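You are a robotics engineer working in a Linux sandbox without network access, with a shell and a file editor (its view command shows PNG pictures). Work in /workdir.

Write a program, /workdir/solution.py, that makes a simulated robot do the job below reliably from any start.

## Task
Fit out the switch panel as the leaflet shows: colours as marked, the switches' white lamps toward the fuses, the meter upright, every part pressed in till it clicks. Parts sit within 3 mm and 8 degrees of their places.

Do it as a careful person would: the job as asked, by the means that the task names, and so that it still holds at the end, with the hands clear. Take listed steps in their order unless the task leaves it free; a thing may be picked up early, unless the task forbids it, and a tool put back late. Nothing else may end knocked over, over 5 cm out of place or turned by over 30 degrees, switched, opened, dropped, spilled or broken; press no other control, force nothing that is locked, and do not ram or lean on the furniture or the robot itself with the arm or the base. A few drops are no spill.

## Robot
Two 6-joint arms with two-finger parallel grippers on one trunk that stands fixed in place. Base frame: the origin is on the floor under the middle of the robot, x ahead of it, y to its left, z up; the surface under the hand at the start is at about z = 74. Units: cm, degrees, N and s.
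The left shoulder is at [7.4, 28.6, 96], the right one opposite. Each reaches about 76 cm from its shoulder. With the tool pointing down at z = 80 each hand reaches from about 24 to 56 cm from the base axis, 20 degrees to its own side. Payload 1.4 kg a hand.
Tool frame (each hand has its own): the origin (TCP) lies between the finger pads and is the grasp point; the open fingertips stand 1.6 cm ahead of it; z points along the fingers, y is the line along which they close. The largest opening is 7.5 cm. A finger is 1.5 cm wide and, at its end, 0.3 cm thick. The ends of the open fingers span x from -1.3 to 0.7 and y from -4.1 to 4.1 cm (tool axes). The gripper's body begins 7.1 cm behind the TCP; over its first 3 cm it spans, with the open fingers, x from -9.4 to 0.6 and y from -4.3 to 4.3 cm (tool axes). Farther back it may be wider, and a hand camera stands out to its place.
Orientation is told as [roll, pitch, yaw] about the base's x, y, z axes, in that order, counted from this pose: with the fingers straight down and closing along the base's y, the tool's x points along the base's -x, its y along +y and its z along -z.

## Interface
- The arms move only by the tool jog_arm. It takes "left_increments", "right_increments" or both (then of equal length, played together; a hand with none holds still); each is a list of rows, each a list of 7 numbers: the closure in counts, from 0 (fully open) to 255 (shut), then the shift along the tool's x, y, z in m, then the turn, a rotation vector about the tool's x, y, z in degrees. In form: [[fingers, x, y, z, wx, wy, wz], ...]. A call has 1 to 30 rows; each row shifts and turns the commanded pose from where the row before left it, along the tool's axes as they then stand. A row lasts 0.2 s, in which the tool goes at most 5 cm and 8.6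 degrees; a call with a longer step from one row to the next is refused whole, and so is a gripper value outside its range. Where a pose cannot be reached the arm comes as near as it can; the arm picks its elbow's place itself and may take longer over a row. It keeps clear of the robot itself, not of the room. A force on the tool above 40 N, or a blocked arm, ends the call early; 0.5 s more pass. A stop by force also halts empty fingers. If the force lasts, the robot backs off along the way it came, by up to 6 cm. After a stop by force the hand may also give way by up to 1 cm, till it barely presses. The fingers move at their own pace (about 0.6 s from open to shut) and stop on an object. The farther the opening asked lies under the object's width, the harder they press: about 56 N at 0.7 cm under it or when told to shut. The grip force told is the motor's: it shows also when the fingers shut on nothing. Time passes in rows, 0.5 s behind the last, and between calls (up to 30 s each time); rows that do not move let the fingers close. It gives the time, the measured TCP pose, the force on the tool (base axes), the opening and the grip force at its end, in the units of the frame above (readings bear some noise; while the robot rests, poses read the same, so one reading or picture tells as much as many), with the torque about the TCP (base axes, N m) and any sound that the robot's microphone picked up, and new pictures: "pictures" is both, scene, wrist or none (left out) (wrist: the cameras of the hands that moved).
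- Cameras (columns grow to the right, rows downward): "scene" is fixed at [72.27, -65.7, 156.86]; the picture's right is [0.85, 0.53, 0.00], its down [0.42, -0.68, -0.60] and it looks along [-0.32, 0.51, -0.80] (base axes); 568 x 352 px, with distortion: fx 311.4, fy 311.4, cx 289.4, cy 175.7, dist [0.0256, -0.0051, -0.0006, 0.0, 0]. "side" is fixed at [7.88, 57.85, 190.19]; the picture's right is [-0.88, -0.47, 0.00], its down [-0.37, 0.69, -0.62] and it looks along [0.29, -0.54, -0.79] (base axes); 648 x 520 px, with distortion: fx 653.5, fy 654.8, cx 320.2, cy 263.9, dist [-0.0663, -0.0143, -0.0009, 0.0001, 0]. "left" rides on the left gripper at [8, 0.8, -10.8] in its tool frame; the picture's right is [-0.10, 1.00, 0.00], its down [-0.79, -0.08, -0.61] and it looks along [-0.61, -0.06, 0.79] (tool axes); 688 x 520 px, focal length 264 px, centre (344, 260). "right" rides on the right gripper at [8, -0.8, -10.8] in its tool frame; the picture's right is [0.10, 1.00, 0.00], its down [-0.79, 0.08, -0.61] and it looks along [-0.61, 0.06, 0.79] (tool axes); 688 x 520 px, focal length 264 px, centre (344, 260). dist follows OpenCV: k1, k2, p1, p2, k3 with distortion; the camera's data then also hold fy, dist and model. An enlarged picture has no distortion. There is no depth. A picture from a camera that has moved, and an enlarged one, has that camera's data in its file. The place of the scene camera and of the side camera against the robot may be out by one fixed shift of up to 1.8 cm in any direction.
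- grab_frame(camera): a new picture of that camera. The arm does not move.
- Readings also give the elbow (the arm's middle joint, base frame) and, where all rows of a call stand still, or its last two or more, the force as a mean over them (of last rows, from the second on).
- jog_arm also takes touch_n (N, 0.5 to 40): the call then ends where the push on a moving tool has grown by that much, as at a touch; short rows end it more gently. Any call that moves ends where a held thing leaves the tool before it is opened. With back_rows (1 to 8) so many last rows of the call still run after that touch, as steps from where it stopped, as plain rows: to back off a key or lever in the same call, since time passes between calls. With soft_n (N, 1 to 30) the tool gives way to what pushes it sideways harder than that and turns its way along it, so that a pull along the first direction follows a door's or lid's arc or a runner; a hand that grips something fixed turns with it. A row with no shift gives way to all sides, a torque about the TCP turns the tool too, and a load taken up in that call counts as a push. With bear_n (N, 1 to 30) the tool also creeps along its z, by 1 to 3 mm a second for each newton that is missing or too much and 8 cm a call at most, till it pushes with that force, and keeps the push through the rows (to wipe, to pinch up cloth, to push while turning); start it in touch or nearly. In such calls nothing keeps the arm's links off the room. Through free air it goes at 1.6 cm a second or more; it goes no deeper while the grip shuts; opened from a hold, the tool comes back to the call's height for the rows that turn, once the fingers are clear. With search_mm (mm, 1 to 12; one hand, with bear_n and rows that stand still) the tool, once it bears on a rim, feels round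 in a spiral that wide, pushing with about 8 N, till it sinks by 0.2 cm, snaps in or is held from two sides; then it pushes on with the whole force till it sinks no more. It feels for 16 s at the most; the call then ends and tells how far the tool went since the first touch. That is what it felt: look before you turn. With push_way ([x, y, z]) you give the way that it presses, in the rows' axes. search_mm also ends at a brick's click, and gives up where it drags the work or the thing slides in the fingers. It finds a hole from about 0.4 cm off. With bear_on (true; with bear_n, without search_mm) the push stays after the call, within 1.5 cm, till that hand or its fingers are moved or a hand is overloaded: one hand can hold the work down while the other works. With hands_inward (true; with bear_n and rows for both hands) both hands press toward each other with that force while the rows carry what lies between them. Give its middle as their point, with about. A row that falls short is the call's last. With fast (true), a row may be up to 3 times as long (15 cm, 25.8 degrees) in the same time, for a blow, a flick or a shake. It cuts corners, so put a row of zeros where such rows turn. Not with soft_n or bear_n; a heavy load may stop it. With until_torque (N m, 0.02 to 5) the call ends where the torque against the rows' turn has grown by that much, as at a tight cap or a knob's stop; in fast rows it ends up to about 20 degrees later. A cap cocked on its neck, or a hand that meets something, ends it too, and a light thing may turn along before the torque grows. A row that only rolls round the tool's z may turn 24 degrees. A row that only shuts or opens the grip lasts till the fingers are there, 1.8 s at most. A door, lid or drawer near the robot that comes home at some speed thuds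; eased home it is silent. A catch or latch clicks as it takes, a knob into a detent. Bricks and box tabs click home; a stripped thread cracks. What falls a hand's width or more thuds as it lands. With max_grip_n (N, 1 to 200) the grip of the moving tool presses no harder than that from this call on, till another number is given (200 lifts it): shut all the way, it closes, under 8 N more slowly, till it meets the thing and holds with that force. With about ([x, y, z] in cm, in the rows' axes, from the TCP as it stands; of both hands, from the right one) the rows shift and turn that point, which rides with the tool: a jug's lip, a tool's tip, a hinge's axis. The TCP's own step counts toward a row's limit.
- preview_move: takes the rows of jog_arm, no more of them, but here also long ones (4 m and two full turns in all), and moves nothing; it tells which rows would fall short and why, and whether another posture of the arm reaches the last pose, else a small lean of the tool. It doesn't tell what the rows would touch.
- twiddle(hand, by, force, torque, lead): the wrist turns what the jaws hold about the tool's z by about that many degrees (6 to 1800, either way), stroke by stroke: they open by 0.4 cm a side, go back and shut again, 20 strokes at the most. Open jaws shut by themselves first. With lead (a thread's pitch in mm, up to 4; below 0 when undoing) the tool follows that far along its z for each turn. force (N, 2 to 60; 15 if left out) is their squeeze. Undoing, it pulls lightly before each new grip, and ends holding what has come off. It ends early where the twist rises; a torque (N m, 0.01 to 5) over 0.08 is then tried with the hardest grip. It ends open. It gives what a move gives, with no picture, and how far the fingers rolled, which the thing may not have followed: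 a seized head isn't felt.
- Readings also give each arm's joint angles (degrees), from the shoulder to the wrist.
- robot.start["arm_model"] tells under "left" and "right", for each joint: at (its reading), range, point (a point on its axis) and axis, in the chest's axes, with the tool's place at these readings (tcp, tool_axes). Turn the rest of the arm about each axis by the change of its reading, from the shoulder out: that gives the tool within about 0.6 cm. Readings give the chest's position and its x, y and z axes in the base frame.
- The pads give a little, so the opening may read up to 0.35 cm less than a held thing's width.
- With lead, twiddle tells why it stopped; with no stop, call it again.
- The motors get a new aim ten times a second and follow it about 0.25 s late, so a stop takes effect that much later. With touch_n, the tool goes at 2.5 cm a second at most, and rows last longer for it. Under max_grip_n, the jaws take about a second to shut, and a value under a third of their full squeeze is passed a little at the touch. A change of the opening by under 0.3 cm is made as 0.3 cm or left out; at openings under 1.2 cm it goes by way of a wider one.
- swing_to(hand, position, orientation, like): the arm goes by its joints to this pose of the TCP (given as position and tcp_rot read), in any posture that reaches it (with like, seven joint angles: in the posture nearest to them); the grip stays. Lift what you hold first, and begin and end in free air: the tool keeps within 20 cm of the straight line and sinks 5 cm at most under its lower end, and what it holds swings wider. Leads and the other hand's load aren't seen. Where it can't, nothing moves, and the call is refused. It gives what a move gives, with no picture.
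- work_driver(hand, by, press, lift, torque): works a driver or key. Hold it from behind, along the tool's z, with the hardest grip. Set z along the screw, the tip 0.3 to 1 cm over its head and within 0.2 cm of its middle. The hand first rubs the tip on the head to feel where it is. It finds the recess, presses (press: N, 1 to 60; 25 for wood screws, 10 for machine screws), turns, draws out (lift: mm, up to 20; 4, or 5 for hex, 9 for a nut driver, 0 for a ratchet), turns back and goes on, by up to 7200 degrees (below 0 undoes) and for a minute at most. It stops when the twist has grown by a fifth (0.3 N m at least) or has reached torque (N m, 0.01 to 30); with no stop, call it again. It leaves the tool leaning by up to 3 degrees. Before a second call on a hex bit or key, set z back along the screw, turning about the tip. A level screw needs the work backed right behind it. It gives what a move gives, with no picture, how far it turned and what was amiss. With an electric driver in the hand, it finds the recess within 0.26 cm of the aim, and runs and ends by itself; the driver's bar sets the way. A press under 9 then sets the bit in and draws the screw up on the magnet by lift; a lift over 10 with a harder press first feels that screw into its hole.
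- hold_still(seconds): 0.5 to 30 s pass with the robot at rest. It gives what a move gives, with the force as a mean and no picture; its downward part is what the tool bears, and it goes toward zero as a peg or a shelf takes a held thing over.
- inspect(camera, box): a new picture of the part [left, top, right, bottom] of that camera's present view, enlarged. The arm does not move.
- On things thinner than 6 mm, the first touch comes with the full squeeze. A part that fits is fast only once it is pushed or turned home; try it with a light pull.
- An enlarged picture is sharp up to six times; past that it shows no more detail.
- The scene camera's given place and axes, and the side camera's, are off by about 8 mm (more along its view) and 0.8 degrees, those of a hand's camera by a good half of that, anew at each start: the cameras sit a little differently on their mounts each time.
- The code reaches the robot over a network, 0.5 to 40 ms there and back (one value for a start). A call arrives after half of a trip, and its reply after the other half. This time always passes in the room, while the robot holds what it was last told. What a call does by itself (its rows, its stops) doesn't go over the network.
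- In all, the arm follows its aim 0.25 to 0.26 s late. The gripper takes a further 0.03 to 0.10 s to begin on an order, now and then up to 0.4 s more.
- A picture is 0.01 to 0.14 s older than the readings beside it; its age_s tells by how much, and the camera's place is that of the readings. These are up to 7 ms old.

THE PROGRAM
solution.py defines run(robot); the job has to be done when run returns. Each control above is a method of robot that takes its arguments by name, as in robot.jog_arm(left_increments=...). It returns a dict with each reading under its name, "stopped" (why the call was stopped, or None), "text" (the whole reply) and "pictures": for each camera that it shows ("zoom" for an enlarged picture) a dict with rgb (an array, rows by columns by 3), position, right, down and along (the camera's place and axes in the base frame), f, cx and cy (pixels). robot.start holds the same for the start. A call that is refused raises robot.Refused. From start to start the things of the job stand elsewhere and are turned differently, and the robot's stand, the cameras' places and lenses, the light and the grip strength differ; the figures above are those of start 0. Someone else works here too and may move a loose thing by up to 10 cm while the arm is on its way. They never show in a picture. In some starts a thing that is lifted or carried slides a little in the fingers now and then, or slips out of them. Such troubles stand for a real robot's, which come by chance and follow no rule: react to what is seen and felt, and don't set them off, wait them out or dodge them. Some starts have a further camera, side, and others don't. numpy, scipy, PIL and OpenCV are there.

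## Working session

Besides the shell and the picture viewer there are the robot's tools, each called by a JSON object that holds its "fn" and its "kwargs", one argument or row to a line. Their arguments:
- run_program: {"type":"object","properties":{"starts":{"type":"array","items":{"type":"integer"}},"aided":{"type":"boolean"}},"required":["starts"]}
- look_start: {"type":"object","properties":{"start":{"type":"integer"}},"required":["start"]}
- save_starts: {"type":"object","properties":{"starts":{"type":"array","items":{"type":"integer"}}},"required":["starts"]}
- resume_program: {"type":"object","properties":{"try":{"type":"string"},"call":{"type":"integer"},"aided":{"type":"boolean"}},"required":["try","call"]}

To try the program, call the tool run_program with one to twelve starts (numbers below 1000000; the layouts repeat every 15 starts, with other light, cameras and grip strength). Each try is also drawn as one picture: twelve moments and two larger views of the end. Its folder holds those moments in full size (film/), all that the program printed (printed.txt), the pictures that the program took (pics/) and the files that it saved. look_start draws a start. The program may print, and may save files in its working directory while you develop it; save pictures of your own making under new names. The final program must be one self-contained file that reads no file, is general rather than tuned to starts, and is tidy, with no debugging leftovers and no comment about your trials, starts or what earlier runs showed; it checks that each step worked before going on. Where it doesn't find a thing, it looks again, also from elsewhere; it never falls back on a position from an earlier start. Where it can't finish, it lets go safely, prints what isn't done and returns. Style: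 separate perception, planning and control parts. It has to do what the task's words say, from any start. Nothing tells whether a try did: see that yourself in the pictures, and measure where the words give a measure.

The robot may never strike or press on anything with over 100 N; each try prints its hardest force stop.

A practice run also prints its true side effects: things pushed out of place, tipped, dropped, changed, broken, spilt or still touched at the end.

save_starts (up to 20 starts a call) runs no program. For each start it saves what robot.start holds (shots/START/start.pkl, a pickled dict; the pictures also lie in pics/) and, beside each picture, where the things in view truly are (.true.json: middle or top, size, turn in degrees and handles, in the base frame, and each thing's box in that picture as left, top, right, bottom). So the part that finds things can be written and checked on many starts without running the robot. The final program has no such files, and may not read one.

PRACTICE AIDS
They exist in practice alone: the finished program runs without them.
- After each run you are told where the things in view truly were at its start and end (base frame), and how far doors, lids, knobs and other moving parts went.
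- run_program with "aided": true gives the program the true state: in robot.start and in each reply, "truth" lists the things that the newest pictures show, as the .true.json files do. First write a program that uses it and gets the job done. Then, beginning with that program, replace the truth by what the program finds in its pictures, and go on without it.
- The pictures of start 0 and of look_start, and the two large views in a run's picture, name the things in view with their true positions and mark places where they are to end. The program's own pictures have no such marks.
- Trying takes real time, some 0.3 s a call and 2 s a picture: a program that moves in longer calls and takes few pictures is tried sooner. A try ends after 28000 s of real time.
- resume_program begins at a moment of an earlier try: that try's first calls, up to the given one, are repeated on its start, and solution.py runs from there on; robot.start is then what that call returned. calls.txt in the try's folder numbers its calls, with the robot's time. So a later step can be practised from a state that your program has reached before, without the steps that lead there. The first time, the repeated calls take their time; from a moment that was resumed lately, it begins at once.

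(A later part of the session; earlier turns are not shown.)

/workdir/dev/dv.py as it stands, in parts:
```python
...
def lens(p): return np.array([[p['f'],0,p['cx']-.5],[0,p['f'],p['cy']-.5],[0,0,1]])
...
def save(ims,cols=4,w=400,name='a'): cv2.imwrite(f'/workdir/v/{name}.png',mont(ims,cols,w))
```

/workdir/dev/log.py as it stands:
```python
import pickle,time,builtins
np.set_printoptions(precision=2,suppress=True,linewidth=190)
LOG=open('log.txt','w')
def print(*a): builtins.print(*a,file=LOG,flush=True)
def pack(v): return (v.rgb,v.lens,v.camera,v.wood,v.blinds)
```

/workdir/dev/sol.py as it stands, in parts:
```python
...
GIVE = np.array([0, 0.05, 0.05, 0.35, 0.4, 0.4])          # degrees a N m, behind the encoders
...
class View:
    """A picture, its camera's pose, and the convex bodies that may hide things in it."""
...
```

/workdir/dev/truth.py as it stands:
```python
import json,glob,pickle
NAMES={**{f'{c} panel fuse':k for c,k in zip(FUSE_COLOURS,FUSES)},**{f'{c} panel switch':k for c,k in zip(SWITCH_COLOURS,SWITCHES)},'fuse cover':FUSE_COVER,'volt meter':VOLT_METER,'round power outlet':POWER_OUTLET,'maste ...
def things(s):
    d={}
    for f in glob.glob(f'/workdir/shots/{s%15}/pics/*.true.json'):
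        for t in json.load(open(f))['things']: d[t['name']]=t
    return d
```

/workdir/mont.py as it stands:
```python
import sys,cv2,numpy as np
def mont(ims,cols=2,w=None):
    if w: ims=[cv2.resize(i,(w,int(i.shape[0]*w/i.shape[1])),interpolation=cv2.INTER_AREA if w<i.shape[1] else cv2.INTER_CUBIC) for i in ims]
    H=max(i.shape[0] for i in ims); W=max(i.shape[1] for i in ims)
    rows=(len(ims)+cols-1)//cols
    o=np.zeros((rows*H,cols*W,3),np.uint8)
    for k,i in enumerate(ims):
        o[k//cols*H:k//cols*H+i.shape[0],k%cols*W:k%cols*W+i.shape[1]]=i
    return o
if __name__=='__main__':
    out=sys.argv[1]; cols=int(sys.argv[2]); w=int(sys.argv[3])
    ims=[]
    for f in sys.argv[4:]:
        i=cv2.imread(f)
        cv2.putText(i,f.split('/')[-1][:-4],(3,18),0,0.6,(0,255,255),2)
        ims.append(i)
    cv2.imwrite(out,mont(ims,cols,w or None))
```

{"fn": "run_program", "kwargs": {
  "starts": [1,2,3,5,6,7,8,9,10,11,12,13]
}}

```text
start 1: the program ran to its end; ended at 244 s after 107 calls; force stops 0; side effects: none; picture: runs/021_start1/film.png
truly, at the start (base frame, cm): yellow panel switch middle [47.5, 15.1, 75.2], turned 51.0 degrees; orange panel fuse middle [36.5, -11.0, 74.2], turned 10.0 degrees; blue panel switch middle [37.4, 2.5, 75.2], turned 81.0 degrees; red panel fuse middle [64.9, -16.9, 74.2], turned -58.0 degrees; green panel switch middle [42.1, 24.2, 75.2], turned -38.0 degrees; blue panel fuse middle [45.9, -32.1, 74.2], turned -36.0 degrees; red panel switch middle [29.5, 6.5, 75.2], turned -37.0 degrees; yellow panel fuse middle [66.7, -36.5, 74.2], turned 110.0 degrees; volt meter middle [42.1, -47.9, 75.4], turned 43.0 degrees; round power outlet middle [48.9, -38.5, 75.5], turned -109.0 degrees; master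 key middle [37.9, -27.4, 74.9], turned -133.0 degrees; fuse cover middle [62.8, 5.5, 75.2], turned -110.0 degrees; switch panel middle [48.5, -10.0, 76.4], turned -90.0 degrees; fuse block middle [57.5, -36.2, 74.8], turned -90.0 degrees; panel leaflet middle [78.5, -11.2, 87.3], turned -92.0 degrees
truly, at the end (base frame, cm): yellow panel switch middle [47.5, 15.1, 75.2], turned 51.0 degrees; orange panel fuse middle [36.5, -11.0, 74.2], turned 10.0 degrees; blue panel switch middle [37.4, 2.5, 75.2], turned 81.0 degrees; red panel fuse middle [64.9, -16.9, 74.2], turned -58.0 degrees; green panel switch middle [42.1, 24.2, 75.2], turned -38.0 degrees; blue panel fuse middle [45.9, -32.1, 74.2], turned -36.0 degrees; red panel switch middle [29.5, 6.5, 75.2], turned -37.0 degrees; yellow panel fuse middle [66.7, -36.5, 74.2], turned 110.0 degrees; volt meter middle [42.1, -47.9, 75.4], turned 43.0 degrees; round power outlet middle [48.9, -38.5, 75.5], turned -109.0 degrees; master key middle [37.9, -27.4, 74.9], turned -133.0 degrees; fuse cover middle [62.8, 5.5, 75.2], turned -110.0 degrees

start 2: the program ran to its end; ended at 253 s after 104 calls; force stops 0; side effects: none; picture: runs/021_start2/film.png
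truly, at the start (base frame, cm): yellow panel switch middle [56.7, 5.5, 75.2], turned -40.0 degrees; orange panel fuse middle [48.7, -61.4, 74.2], turned -22.0 degrees; blue panel switch middle [48.2, 4.8, 75.2], turned 83.0 degrees; red panel fuse middle [28.9, -30.5, 74.2], turned 55.0 degrees; green panel switch middle [65.3, -11.8, 75.2], turned 14.0 degrees; blue panel fuse middle [67.0, -17.6, 74.2], turned -96.0 degrees; red panel switch middle [55.2, 18.1, 75.2], turned -148.0 degrees; yellow panel fuse middle [34.0, -41.6, 74.2], turned 137.0 degrees; volt meter middle [40.0, -56.1, 75.4], turned 45.0 degrees; round power outlet middle [48.5, -38.7, 75.5], turned -19.0 degrees; master key middle [62.1, -25.3, 74.9], turned 123.0 degrees; fuse cover middle [63.2, 0.7, 75.2], turned -98.0 degrees; switch panel middle [48.5, -15.0, 76.4], turned -90.0 degrees; fuse block middle [57.5, -41.2, 74.8], turned -90.0 degrees
truly, at the end (base frame, cm): yellow panel switch middle [56.7, 5.5, 75.2], turned -40.0 degrees; orange panel fuse middle [48.7, -61.4, 74.2], turned -22.0 degrees; blue panel switch middle [48.2, 4.8, 75.2], turned 83.0 degrees; red panel fuse middle [28.9, -30.5, 74.2], turned 55.0 degrees; green panel switch middle [65.3, -11.8, 75.2], turned 14.0 degrees; blue panel fuse middle [67.0, -17.6, 74.2], turned -96.0 degrees; red panel switch middle [55.2, 18.1, 75.2], turned -148.0 degrees; yellow panel fuse middle [34.0, -41.6, 74.2], turned 137.0 degrees; volt meter middle [40.0, -56.1, 75.4], turned 45.0 degrees; round power outlet middle [48.5, -38.7, 75.5], turned -19.0 degrees; master key middle [62.1, -25.3, 74.9], turned 123.0 degrees; fuse cover middle [63.2, 0.7, 75.2], turned -98.0 degrees

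start 3: the program ran to its end; ended at 245 s after 101 calls; force stops 0; side effects: none; picture: runs/021_start3/film.png
truly, at the start (base frame, cm): yellow panel switch middle [34.9, 12.3, 75.2], turned 144.0 degrees; orange panel fuse middle [69.6, -35.0, 74.2], turned -89.0 degrees; blue panel switch middle [49.2, 17.3, 75.2], turned 105.0 degrees; red panel fuse middle [63.4, -8.9, 74.2], turned 88.0 degrees; green panel switch middle [45.3, 30.1, 75.2], turned -91.0 degrees; blue panel fuse middle [51.3, -38.0, 74.2], turned -151.0 degrees; red panel switch middle [57.1, 16.5, 75.2], turned -46.0 degrees; yellow panel fuse middle [63.9, -32.8, 74.2], turned -15.0 degrees; volt meter middle [44.0, -49.8, 75.4], turned -115.0 degrees; round power outlet middle [40.3, -31.0, 75.5], turned 128.0 degrees; master key middle [65.3, -25.7, 74.9], turned -114.0 degrees; fuse cover middle [62.2, 2.0, 75.2], turned 116.0 degrees; switch panel middle [48.5, -10.0, 76.4], turned -90.0 degrees; fuse block middle [57.5, -36.2, 74.8], turned -90.0 degrees
truly, at the end (base frame, cm): yellow panel switch middle [34.9, 12.3, 75.2], turned 144.0 degrees; orange panel fuse middle [69.6, -35.0, 74.2], turned -89.0 degrees; blue panel switch middle [49.2, 17.3, 75.2], turned 105.0 degrees; red panel fuse middle [63.4, -8.9, 74.2], turned 88.0 degrees; green panel switch middle [45.3, 30.1, 75.2], turned -91.0 degrees; blue panel fuse middle [51.3, -38.0, 74.2], turned -151.0 degrees; red panel switch middle [57.1, 16.5, 75.2], turned -46.0 degrees; yellow panel fuse middle [63.9, -32.8, 74.2], turned -15.0 degrees; volt meter middle [44.0, -49.8, 75.4], turned -115.0 degrees; round power outlet middle [40.3, -31.0, 75.5], turned 128.0 degrees; master key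 middle [65.3, -25.7, 74.9], turned -114.0 degrees; fuse cover middle [62.2, 2.0, 75.2], turned 116.0 degrees

start 5: the program ran to its end; ended at 239 s after 99 calls; force stops 0; side effects: none; picture: runs/021_start5/film.png
truly, at the start (base frame, cm): yellow panel switch middle [36.2, 30.2, 75.2], turned -84.0 degrees; orange panel fuse middle [36.8, -14.9, 74.2], turned 42.0 degrees; blue panel switch middle [47.4, 36.1, 75.2], turned -45.0 degrees; red panel fuse middle [57.1, 13.3, 74.2], turned -82.0 degrees; green panel switch middle [62.1, 24.6, 75.2], turned 60.0 degrees; blue panel fuse middle [35.5, 11.5, 74.2], turned 28.0 degrees; red panel switch middle [62.4, 11.7, 75.2], turned 146.0 degrees; yellow panel fuse middle [77.2, -15.2, 74.2], turned -108.0 degrees; volt meter middle [32.8, -3.5, 75.4], turned -125.0 degrees; round power outlet middle [43.9, -29.1, 75.5], turned -79.0 degrees; master key middle [61.4, -1.8, 74.9], turned -55.0 degrees; fuse cover middle [60.5, 44.0, 75.2], turned 119.0 degrees; switch panel middle [48.5, 10.0, 76.4], turned -90.0 degrees
truly, at the end (base frame, cm): yellow panel switch middle [36.2, 30.2, 75.2], turned -84.0 degrees; orange panel fuse middle [36.8, -14.9, 74.2], turned 42.0 degrees; blue panel switch middle [47.4, 36.1, 75.2], turned -45.0 degrees; red panel fuse middle [57.1, 13.3, 74.2], turned -82.0 degrees; green panel switch middle [62.1, 24.6, 75.2], turned 60.0 degrees; blue panel fuse middle [35.5, 11.5, 74.2], turned 28.0 degrees; red panel switch middle [62.4, 11.7, 75.2], turned 146.0 degrees; yellow panel fuse middle [77.2, -15.2, 74.2], turned -108.0 degrees; volt meter middle [32.8, -3.5, 75.4], turned -125.0 degrees; round power outlet middle [43.9, -29.1, 75.5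], turned -79.0 degrees; master key middle [61.4, -1.8, 74.9], turned -55.0 degrees; fuse cover middle [60.5, 44.0, 75.2], turned 119.0 degrees

start 6: the program ran to its end; ended at 241 s after 100 calls; force stops 0; side effects: none; picture: runs/021_start6/film.png
truly, at the start (base frame, cm): yellow panel switch middle [62.1, 14.5, 75.2], turned 10.0 degrees; orange panel fuse middle [64.2, -14.5, 74.2], turned -45.0 degrees; blue panel switch middle [36.2, 9.5, 75.2], turned 144.0 degrees; red panel fuse middle [37.8, -39.9, 74.2], turned 127.0 degrees; green panel switch middle [63.8, -25.5, 75.2], turned 142.0 degrees; blue panel fuse middle [65.0, -44.1, 74.2], turned 6.0 degrees; red panel switch middle [52.5, 9.7, 75.2], turned -30.0 degrees; yellow panel fuse middle [69.1, -56.1, 74.2], turned -154.0 degrees; volt meter middle [33.0, -26.1, 75.4], turned 143.0 degrees; round power outlet middle [49.1, -52.5, 75.5], turned -15.0 degrees; master key middle [36.5, -46.8, 74.9], turned -25.0 degrees; fuse cover middle [62.2, -1.7, 75.2], turned -102.0 degrees; switch panel middle [48.5, -15.0, 76.4], turned -90.0 degrees; fuse block middle [57.5, -41.2, 74.8], turned -90.0 degrees
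truly, at the end (base frame, cm): yellow panel switch middle [62.1, 14.5, 75.2], turned 10.0 degrees; orange panel fuse middle [64.2, -14.5, 74.2], turned -45.0 degrees; blue panel switch middle [36.2, 9.5, 75.2], turned 144.0 degrees; red panel fuse middle [37.8, -39.9, 74.2], turned 127.0 degrees; green panel switch middle [63.8, -25.5, 75.2], turned 142.0 degrees; blue panel fuse middle [65.0, -44.1, 74.2], turned 6.0 degrees; red panel switch middle [52.5, 9.7, 75.2], turned -30.0 degrees; yellow panel fuse middle [69.1, -56.1, 74.2], turned -154.0 degrees; volt meter middle [33.0, -26.1, 75.4], turned 143.0 degrees; round power outlet middle [49.1, -52.5, 75.5], turned -15.0 degrees; master key middle [36.5, -46.8, 74.9], turned -25.0 degrees; fuse cover middle [62.2, -1.7, 75.2], turned -102.0 degrees; fuse block middle [57.5, -41.2, 74.8], turned -90.0 degrees

start 7: the program ran to its end; ended at 241 s after 108 calls; force stops 0; side effects: none; picture: runs/021_start7/film.png
truly, at the start (base frame, cm): yellow panel switch middle [49.7, 20.0, 75.2], turned -4.0 degrees; orange panel fuse middle [34.7, -14.9, 74.2], turned 170.0 degrees; blue panel switch middle [64.2, -4.9, 75.2], turned 22.0 degrees; red panel fuse middle [58.1, 0.0, 74.2], turned -11.0 degrees; green panel switch middle [28.8, 17.0, 75.2], turned 133.0 degrees; blue panel fuse middle [65.1, -13.0, 74.2], turned 56.0 degrees; red panel switch middle [54.3, 14.2, 75.2], turned 90.0 degrees; yellow panel fuse middle [37.4, -20.7, 74.2], turned -63.0 degrees; volt meter middle [64.5, -31.3, 75.4], turned -180.0 degrees; round power outlet middle [32.4, -36.9, 75.5], turned -83.0 degrees; master key middle [49.2, -29.9, 74.9], turned 14.0 degrees; fuse cover middle [60.4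, 29.7, 75.2], turned -96.0 degrees; switch panel middle [48.5, -5.0, 76.4], turned -90.0 degrees; fuse block middle [57.5, -31.2, 74.8], turned -90.0 degrees
truly, at the end (base frame, cm): yellow panel switch middle [49.7, 20.0, 75.2], turned -4.0 degrees; orange panel fuse middle [34.7, -14.9, 74.2], turned 170.0 degrees; blue panel switch middle [64.2, -4.9, 75.2], turned 22.0 degrees; red panel fuse middle [58.1, 0.0, 74.2], turned -11.0 degrees; green panel switch middle [28.8, 17.0, 75.2], turned 133.0 degrees; blue panel fuse middle [65.1, -13.0, 74.2], turned 56.0 degrees; red panel switch middle [54.3, 14.2, 75.2], turned 90.0 degrees; yellow panel fuse middle [37.4, -20.7, 74.2], turned -63.0 degrees; volt meter middle [64.5, -31.3, 75.4], turned -180.0 degrees; round power outlet middle [32.4, -36.9, 75.5], turned -83.0 degrees; master key middle [49.2, -29.9, 74.9], turned 14.0 degrees; fuse cover middle [60.4, 29.7, 75.2], turned -96.0 degrees

start 8: the program ran to its end; ended at 245 s after 105 calls; force stops 0; side effects: none; picture: runs/021_start8/film.png
truly, at the start (base frame, cm): yellow panel switch middle [54.7, 16.7, 75.2], turned -10.0 degrees; orange panel fuse middle [67.0, -18.0, 74.2], turned -142.0 degrees; blue panel switch middle [49.8, 7.1, 75.2], turned 44.0 degrees; red panel fuse middle [43.2, -37.6, 74.2], turned -180.0 degrees; green panel switch middle [42.5, 20.5, 75.2], turned -76.0 degrees; blue panel fuse middle [49.0, -52.6, 74.2], turned 49.0 degrees; red panel switch middle [39.1, 4.0, 75.2], turned -42.0 degrees; yellow panel fuse middle [62.5, -36.1, 74.2], turned 93.0 degrees; volt meter middle [62.4, -3.2, 75.4], turned -34.0 degrees; round power outlet middle [48.2, -38.1, 75.5], turned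 71.0 degrees; master key middle [27.8, -25.1, 74.9], turned -29.0 degrees; fuse cover middle [62.1, 12.4, 75.2], turned -97.0 degrees; switch panel middle [48.5, -15.0, 76.4], turned -90.0 degrees; fuse block middle [57.5, -41.2, 74.8], turned -90.0 degrees
truly, at the end (base frame, cm): yellow panel switch middle [54.7, 16.7, 75.2], turned -10.0 degrees; orange panel fuse middle [67.0, -18.0, 74.2], turned -142.0 degrees; blue panel switch middle [49.8, 7.1, 75.2], turned 44.0 degrees; red panel fuse middle [43.2, -37.6, 74.2], turned -180.0 degrees; green panel switch middle [42.5, 20.5, 75.2], turned -76.0 degrees; blue panel fuse middle [49.0, -52.6, 74.2], turned 49.0 degrees; red panel switch middle [39.1, 4.0, 75.2], turned -42.0 degrees; yellow panel fuse middle [62.5, -36.1, 74.2], turned 93.0 degrees; volt meter middle [62.4, -3.2, 75.4], turned -34.0 degrees; round power outlet middle [48.2, -38.1, 75.5], turned 71.0 degrees; master key middle [27.8, -25.1, 74.9], turned -29.0 degrees; fuse cover middle [62.1, 12.4, 75.2], turned -97.0 degrees

start 9: the program ran to its end; ended at 256 s after 115 calls; force stops 0; side effects: none; picture: runs/021_start9/film.png
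truly, at the start (base frame, cm): yellow panel switch middle [41.5, 6.9, 75.2], turned -94.0 degrees; orange panel fuse middle [67.0, -14.8, 74.2], turned -77.0 degrees; blue panel switch middle [57.7, 19.4, 75.2], turned -82.0 degrees; red panel fuse middle [62.0, -30.5, 74.2], turned -58.0 degrees; green panel switch middle [39.3, 17.0, 75.2], turned 68.0 degrees; blue panel fuse middle [65.4, -19.0, 74.2], turned -104.0 degrees; red panel switch middle [74.5, 5.9, 75.2], turned 106.0 degrees; yellow panel fuse middle [37.4, -25.2, 74.2], turned 17.0 degrees; volt meter middle [35.8, -44.3, 75.4], turned -71.0 degrees; round power outlet middle [39.8, -37.1, 75.5], turned 72.0 degrees; master key middle [52.1, -47.2, 75.1], turned 37.0 degrees; fuse cover middle [58.7, 5.7, 75.2], turned -21.0 degrees; switch panel middle [48.5, -15.0, 76.4], turned -90.0 degrees; fuse block middle [55.9, -45.4, 74.8], turned -82.0 degrees
truly, at the end (base frame, cm): yellow panel switch middle [41.5, 6.9, 75.2], turned -94.0 degrees; orange panel fuse middle [67.0, -14.8, 74.2], turned -77.0 degrees; blue panel switch middle [57.7, 19.4, 75.2], turned -82.0 degrees; red panel fuse middle [62.0, -30.5, 74.2], turned -58.0 degrees; green panel switch middle [39.3, 17.0, 75.2], turned 68.0 degrees; blue panel fuse middle [65.4, -19.0, 74.2], turned -104.0 degrees; red panel switch middle [74.5, 5.9, 75.2], turned 106.0 degrees; yellow panel fuse middle [37.4, -25.2, 74.2], turned 17.0 degrees; volt meter middle [35.8, -44.3, 75.4], turned -71.0 degrees; round power outlet middle [39.8, -37.1, 75.5], turned 72.0 degrees; master key middle [52.1, -47.2, 75.1], turned 37.0 degrees; fuse cover middle [58.7, 5.7, 75.2], turned -21.0 degrees

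start 10: the program ran to its end; ended at 260 s after 116 calls; force stops 0; side effects: none; picture: runs/021_start10/film.png
truly, at the start (base frame, cm): yellow panel switch middle [46.9, 4.5, 75.2], turned -31.0 degrees; orange panel fuse middle [76.6, -38.5, 74.2], turned 4.0 degrees; blue panel switch middle [64.0, -16.1, 75.2], turned -42.0 degrees; red panel fuse middle [67.9, -40.9, 74.2], turned -119.0 degrees; green panel switch middle [63.7, -9.0, 75.2], turned -31.0 degrees; blue panel fuse middle [61.5, -23.7, 74.2], turned -165.0 degrees; red panel switch middle [40.8, 21.1, 75.2], turned 117.0 degrees; yellow panel fuse middle [32.7, -24.4, 74.2], turned -83.0 degrees; volt meter middle [41.6, -52.4, 75.4], turned 156.0 degrees; round power outlet middle [42.6, -59.4, 75.5], turned 20.0 degrees; master key middle [44.0, -39.3, 74.9], turned -36.0 degrees; fuse cover middle [65.5, 15.0, 75.2], turned -163.0 degrees; switch panel middle [48.5, -15.0, 76.4], turned -90.0 degrees; fuse block middle [57.5, -41.2, 74.8], turned -90.0 degrees
truly, at the end (base frame, cm): yellow panel switch middle [46.9, 4.5, 75.2], turned -31.0 degrees; orange panel fuse middle [76.6, -38.5, 74.2], turned 4.0 degrees; blue panel switch middle [64.0, -16.1, 75.2], turned -42.0 degrees; red panel fuse middle [67.9, -40.9, 74.2], turned -119.0 degrees; green panel switch middle [63.7, -9.0, 75.2], turned -31.0 degrees; blue panel fuse middle [61.5, -23.7, 74.2], turned -165.0 degrees; red panel switch middle [40.8, 21.1, 75.2], turned 117.0 degrees; yellow panel fuse middle [32.7, -24.4, 74.2], turned -83.0 degrees; volt meter middle [41.6, -52.4, 75.4], turned 156.0 degrees; round power outlet middle [42.6, -59.4, 75.5], turned 20.0 degrees; master key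 middle [44.0, -39.3, 74.9], turned -36.0 degrees; fuse cover middle [65.5, 15.0, 75.2], turned -163.0 degrees

start 11: the program ran to its end; ended at 231 s after 99 calls; force stops 0; side effects: none; picture: runs/021_start11/film.png
truly, at the start (base frame, cm): yellow panel switch middle [65.1, -8.1, 75.2], turned 52.0 degrees; orange panel fuse middle [53.1, -47.9, 74.2], turned -72.0 degrees; blue panel switch middle [33.8, 3.8, 75.2], turned -166.0 degrees; red panel fuse middle [61.0, -20.4, 74.2], turned -88.0 degrees; green panel switch middle [36.9, 12.2, 75.2], turned 119.0 degrees; blue panel fuse middle [32.7, -25.5, 74.2], turned 134.0 degrees; red panel switch middle [30.1, 18.6, 75.2], turned -164.0 degrees; yellow panel fuse middle [62.3, -33.4, 74.2], turned -48.0 degrees; volt meter middle [48.5, -39.8, 75.4], turned -95.0 degrees; round power outlet middle [46.0, -30.2, 75.5], turned 144.0 degrees; master key middle [41.0, -40.3, 74.9], turned -13.0 degrees; fuse cover middle [64.5, 9.4, 75.2], turned 179.0 degrees; switch panel middle [48.5, -10.0, 76.4], turned -90.0 degrees; fuse block middle [57.5, -36.2, 74.8], turned -90.0 degrees
truly, at the end (base frame, cm): yellow panel switch middle [65.1, -8.1, 75.2], turned 52.0 degrees; orange panel fuse middle [53.1, -47.9, 74.2], turned -72.0 degrees; blue panel switch middle [33.8, 3.8, 75.2], turned -166.0 degrees; red panel fuse middle [61.0, -20.4, 74.2], turned -88.0 degrees; green panel switch middle [36.9, 12.2, 75.2], turned 119.0 degrees; blue panel fuse middle [32.7, -25.5, 74.2], turned 134.0 degrees; red panel switch middle [30.1, 18.6, 75.2], turned -164.0 degrees; yellow panel fuse middle [62.3, -33.4, 74.2], turned -48.0 degrees; volt meter middle [48.5, -39.8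, 75.4], turned -95.0 degrees; round power outlet middle [46.0, -30.2, 75.5], turned 144.0 degrees; master key middle [41.0, -40.3, 74.9], turned -13.0 degrees; fuse cover middle [64.5, 9.4, 75.2], turned 179.0 degrees

start 12: the program ran to its end; ended at 241 s after 110 calls; force stops 0; side effects: none; picture: runs/021_start12/film.png
truly, at the start (base frame, cm): yellow panel switch middle [45.0, 35.9, 75.2], turned -96.0 degrees; orange panel fuse middle [75.1, -23.1, 74.2], turned -43.0 degrees; blue panel switch middle [34.2, 9.4, 75.2], turned -107.0 degrees; red panel fuse middle [46.3, -21.5, 74.2], turned -130.0 degrees; green panel switch middle [38.0, 18.5, 75.2], turned 63.0 degrees; blue panel fuse middle [42.3, -33.2, 74.2], turned -174.0 degrees; red panel switch middle [60.8, 8.7, 75.2], turned 68.0 degrees; yellow panel fuse middle [50.8, -35.9, 74.2], turned 122.0 degrees; volt meter middle [64.3, -0.2, 75.4], turned 28.0 degrees; round power outlet middle [32.1, -17.8, 75.5], turned 0.0 degrees; master key middle [59.0, -7.1, 74.9], turned -152.0 degrees; fuse cover middle [57.2, 24.5, 75.2], turned -18.0 degrees; switch panel middle [48.5, 0.0, 76.4], turned -90.0 degrees; fuse block middle [57.5, -26.2, 74.8], turned -90.0 degrees
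truly, at the end (base frame, cm): yellow panel switch middle [45.0, 35.9, 75.2], turned -96.0 degrees; orange panel fuse middle [75.1, -23.1, 74.2], turned -43.0 degrees; blue panel switch middle [34.2, 9.4, 75.2], turned -107.0 degrees; red panel fuse middle [46.3, -21.5, 74.2], turned -130.0 degrees; green panel switch middle [38.0, 18.5, 75.2], turned 63.0 degrees; blue panel fuse middle [42.3, -33.2, 74.2], turned -174.0 degrees; red panel switch middle [60.8, 8.7, 75.2], turned 68.0 degrees; yellow panel fuse middle [50.8, -35.9, 74.2], turned 122.0 degrees; volt meter middle [64.3, -0.2, 75.4], turned 28.0 degrees; round power outlet middle [32.1, -17.8, 75.5], turned 0.0 degrees; master key middle [59.0, -7.1, 74.9], turned -152.0 degrees; fuse cover middle [57.2, 24.5, 75.2], turned -18.0 degrees

start 13: the program ran to its end; ended at 261 s after 108 calls; force stops 0; side effects: none; picture: runs/021_start13/film.png
truly, at the start (base frame, cm): yellow panel switch middle [46.2, 20.7, 75.2], turned 172.0 degrees; orange panel fuse middle [64.3, -19.3, 74.2], turned -146.0 degrees; blue panel switch middle [49.2, 9.7, 75.2], turned -74.0 degrees; red panel fuse middle [50.9, -36.6, 74.2], turned -62.0 degrees; green panel switch middle [30.6, 12.0, 75.2], turned -176.0 degrees; blue panel fuse middle [42.3, -43.1, 74.2], turned 177.0 degrees; red panel switch middle [62.3, 15.4, 75.2], turned -119.0 degrees; yellow panel fuse middle [63.1, -28.9, 74.2], turned 122.0 degrees; volt meter middle [35.4, -31.9, 75.4], turned 32.0 degrees; round power outlet middle [42.7, -33.3, 75.5], turned -142.0 degrees; master key middle [66.9, -44.1, 74.9], turned 168.0 degrees; fuse cover middle [63.7, 8.3, 75.2], turned -179.0 degrees; switch panel middle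 [48.5, -15.0, 76.4], turned -90.0 degrees; fuse block middle [57.5, -41.2, 74.8], turned -90.0 degrees
truly, at the end (base frame, cm): yellow panel switch middle [46.2, 20.7, 75.2], turned 172.0 degrees; orange panel fuse middle [64.3, -19.3, 74.2], turned -146.0 degrees; blue panel switch middle [49.2, 9.7, 75.2], turned -74.0 degrees; red panel fuse middle [50.9, -36.6, 74.2], turned -62.0 degrees; green panel switch middle [30.6, 12.0, 75.2], turned -176.0 degrees; blue panel fuse middle [42.3, -43.1, 74.2], turned 177.0 degrees; red panel switch middle [62.3, 15.4, 75.2], turned -119.0 degrees; yellow panel fuse middle [63.1, -28.9, 74.2], turned 122.0 degrees; volt meter middle [35.4, -31.9, 75.4], turned 32.0 degrees; round power outlet middle [42.7, -33.3, 75.5], turned -142.0 degrees; master key middle [66.9, -44.1, 74.9], turned 168.0 degrees; fuse cover middle [63.7, 8.3, 75.2], turned -179.0 degrees
```

```bash
cd /workdir; for d in runs/021_*; do echo $d $(sed -n 2p $d/log.txt | cut -c1-200); done
```

```text
runs/021_start1 20 [0.25 0.09 0.1 0.08 0.1 0.03 0.2 0.07 0.12 0.08 0.09 0.03 0.05 0.05 0.1 0.04 0.11 0.06 0.03 0.06] [ 48.99 -10.14 77.8 ] -90.49421218199123 [2, 2] 164.12410283088684
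runs/021_start10 20 [0.19 0.03 0.05 0.11 0.07 0.07 0.05 0.11 0.06 0.1 0.06 0.05 0.02 0.07 0.04 0.04 0.07 0.12 0.08 0.09] [ 48.4 -14.83 77.8 ] -89.72749309249794 [2, 1] 181.16065764427185
runs/021_start11 20 [0.18 0.09 0.08 0.1 0.02 0.11 0.02 0.15 0.08 0.02 0.05 0.11 0.06 0.06 0.07 0.08 0.12 0.05 0.1 0.12] [ 47.89 -10.22 77.8 ] -90.03411318745464 [2, 2] 148.7742919921875
runs/021_start12 20 [0.04 0.13 0.07 0.08 0.06 0.1 0.05 0.09 0.14 0.06 0.31 0.08 0.1 0.06 0.06 0.14 0.18 0.09 0.04 0.16] [48.08 -0.77 77.8 ] -90.64215055987536 [1, 2] 169.15818524360657
runs/021_start13 20 [0.16 0.05 0.02 0.04 0.07 0.11 0.09 0.03 0.05 0.12 0.12 0.06 0.11 0.06 0.01 0.09 0.07 0.1 0.08 0.07] [ 47.66 -14.61 77.8 ] -89.58965179114452 [2, 2] 170.36835551261902
runs/021_start2 20 [0.1 0.07 0.05 0.07 0.09 0.14 0.06 0.02 0.04 0.1 0.09 0.04 0.08 0.1 0.01 0.08 0.02 0.06 0.08 0.13] [ 48.17 -15.56 77.8 ] -90.382129693018 [2, 2] 167.77605676651
runs/021_start3 20 [0.06 0.07 0.08 0.06 0.08 0.06 0.07 0.1 0.03 0.14 0.24 0.21 0.34 0.22 0.33 0.22 0.38 0.12 0.31 0.35] [ 49.27 -10.46 77.8 ] -90.50389934049237 [2, 2] 157.11057591438293
runs/021_start5 20 [0.06 0.16 0.08 0.08 0.02 0.17 0.07 0.04 0.06 0.07 0.06 0.09 0.06 0.02 0.24 0.12 0.07 0.03 0.07 0.03] [47.46 9.76 77.8 ] -90.20456793801458 [2, 2] 147.03212451934814
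runs/021_start6 20 [0.15 0.02 0.05 0.11 0.08 0.11 0.07 0.07 0.05 0.02 0.08 0.08 0.02 0.1 0.09 0.05 0.09 0.14 0.12 0.04] [ 47.24 -14.66 77.8 ] -89.84729357914307 [2, 2] 153.305166721344
runs/021_start7 20 [0.1 0.08 0.15 0.03 0.02 0.08 0.15 0.05 0.09 0.08 0.1 0.02 0.05 0.14 0.04 0.07 0.15 0.04 0.1 0.06] [48.38 -5.26 77.8 ] -90.23385741131683 [2, 2] 164.53368878364563
runs/021_start8 20 [0.01 0.07 0.05 0.04 0.08 0.04 0.04 0.08 0.11 0.05 0.06 0.11 0.03 0.08 0.01 0.05 0.08 0.07 0.08 0.06] [ 48.48 -15. 77.8 ] -89.97626225066671 [2, 2] 159.91147565841675
runs/021_start9 20 [0.12 0.12 0.1 0.05 0.1 0.1 0.07 0.01 0.06 0.08 0.06 0.07 0.04 0.04 0.06 0.06 0.09 0.07 0.04 0.05] [ 49.15 -15.47 77.8 ] -90.29457019608441 [2, 1] 178.41258263587952
```

```bash
cd /workdir
mkdir -p dev/survey; for d in runs/020_* runs/021_*; do cp $d/survey.pkl dev/survey/${d##*start}.pkl; done; cd dev; cat > sv.py <<'E'
from dv import *
def load(s):
    d=pickle.load(open(f'/workdir/dev/survey/{s}.pkl','rb'));V=[View(*v) for v in d['views']];return d,V[::2],V[1::2]
if __name__=='__main__':
    d,W,Z=load(9);save([v.rgb[:,:,::-1] for v in W],4,480);print([round(z.lens[0,0]/264,1) for z in Z])
E
python3 sv.py
```

```text
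[np.float64(1.5), np.float64(1.9), np.float64(1.8), np.float64(1.6), np.float64(1.6), np.float64(1.8), np.float64(1.5), np.float64(1.4)]
```

View /workdir/v/a.png

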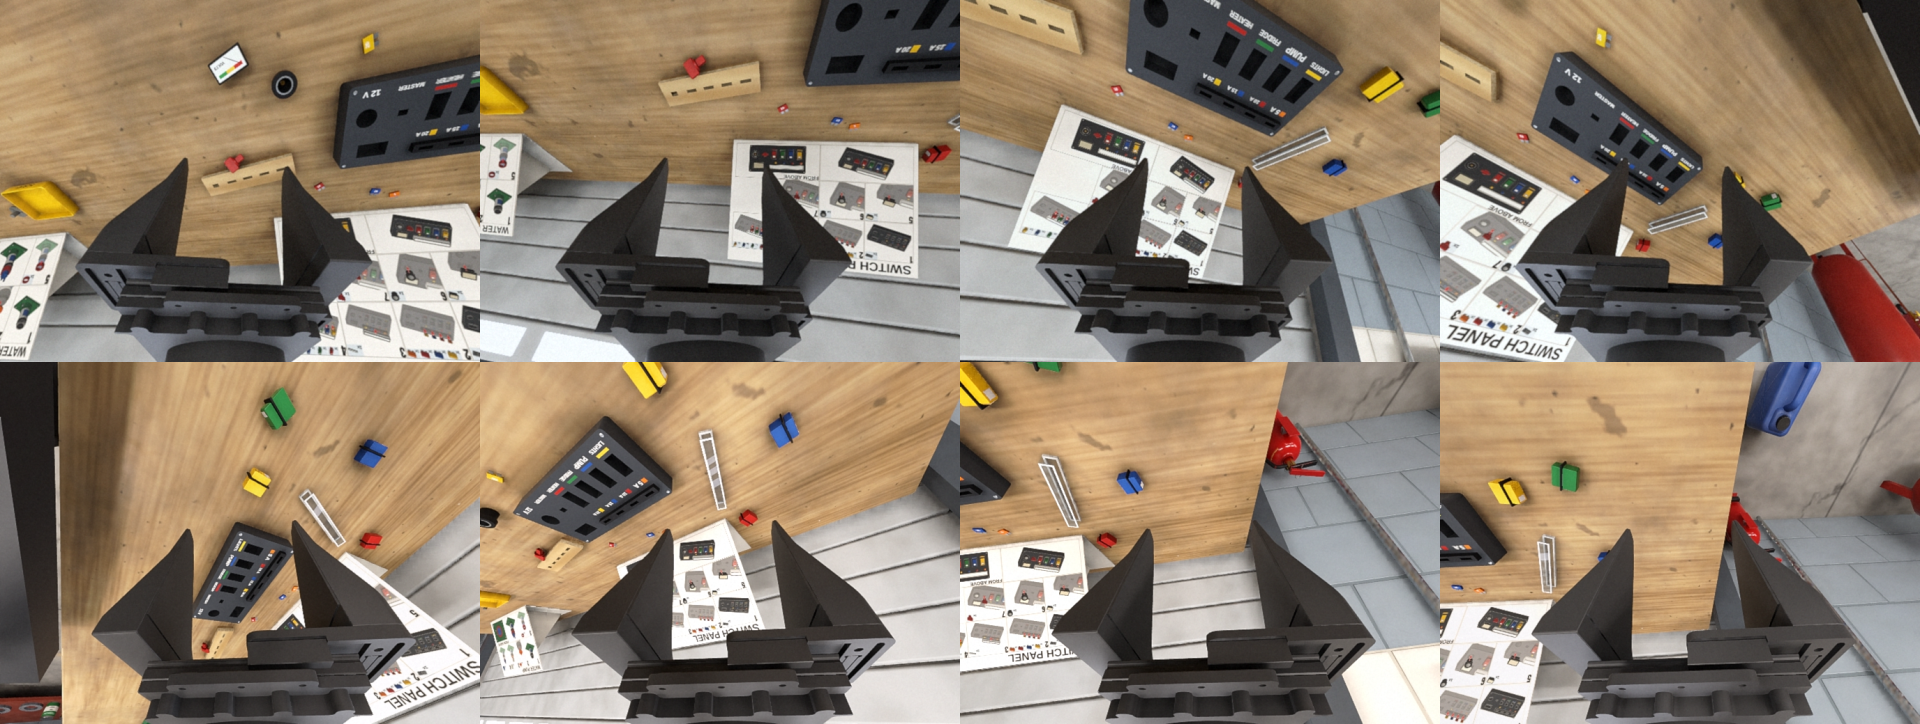

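```bash
cd /workdir && wc -l src/*.py && ls dev runs | head -150
```

```text
  106 src/a_geometry.py
  128 src/b_kinematics.py
  102 src/c_models.py
  170 src/d_catalogue.py
  281 src/e_vision.py
   88 src/f1_calibration.py
   29 src/f2_finding.py
  151 src/g1_routes.py
  121 src/g2_grasps.py
  150 src/g3_transfers.py
   85 src/g4_touches.py
  148 src/h_control.py
  117 src/i_looking.py
 1676 total
dev:
C7.pkl
__pycache__
c1.py
cal0.pkl
cal5.py
cal6.py
cal_0.pkl
cal_4.pkl
calx0.pkl
d1.py
dims.py
dv.py
f1.py
g1.py
k0.py
kin.py
log.py
p1.py
p2.py
p3.py
p4.py
p5.py
p6.py
plot.py
rob.py
show8.py
sol.py
survey
sv.py
t1.py
t2.py
t3.py
t4.py
truth.py
v8.pkl
x1.py
x2.py
x3.py
x3h.py
x4.py
x5.py
x6.py
x7.py
y1.py

runs:
002_start1
003_start0
004_start0
005_start0
006_start0
006_start2
007_start0
008_start0
009_start0
010_start3
010_start7
011_start3
012_start0
012_start4
012_start9
013_start0
013_start4
014_start0
015_start0
016_start0
017_start0
018_start0
019_start0
020_start0
020_start4
021_start1
021_start10
021_start11
021_start12
021_start13
021_start2
021_start3
021_start5
021_start6
021_start7
021_start8
021_start9
```

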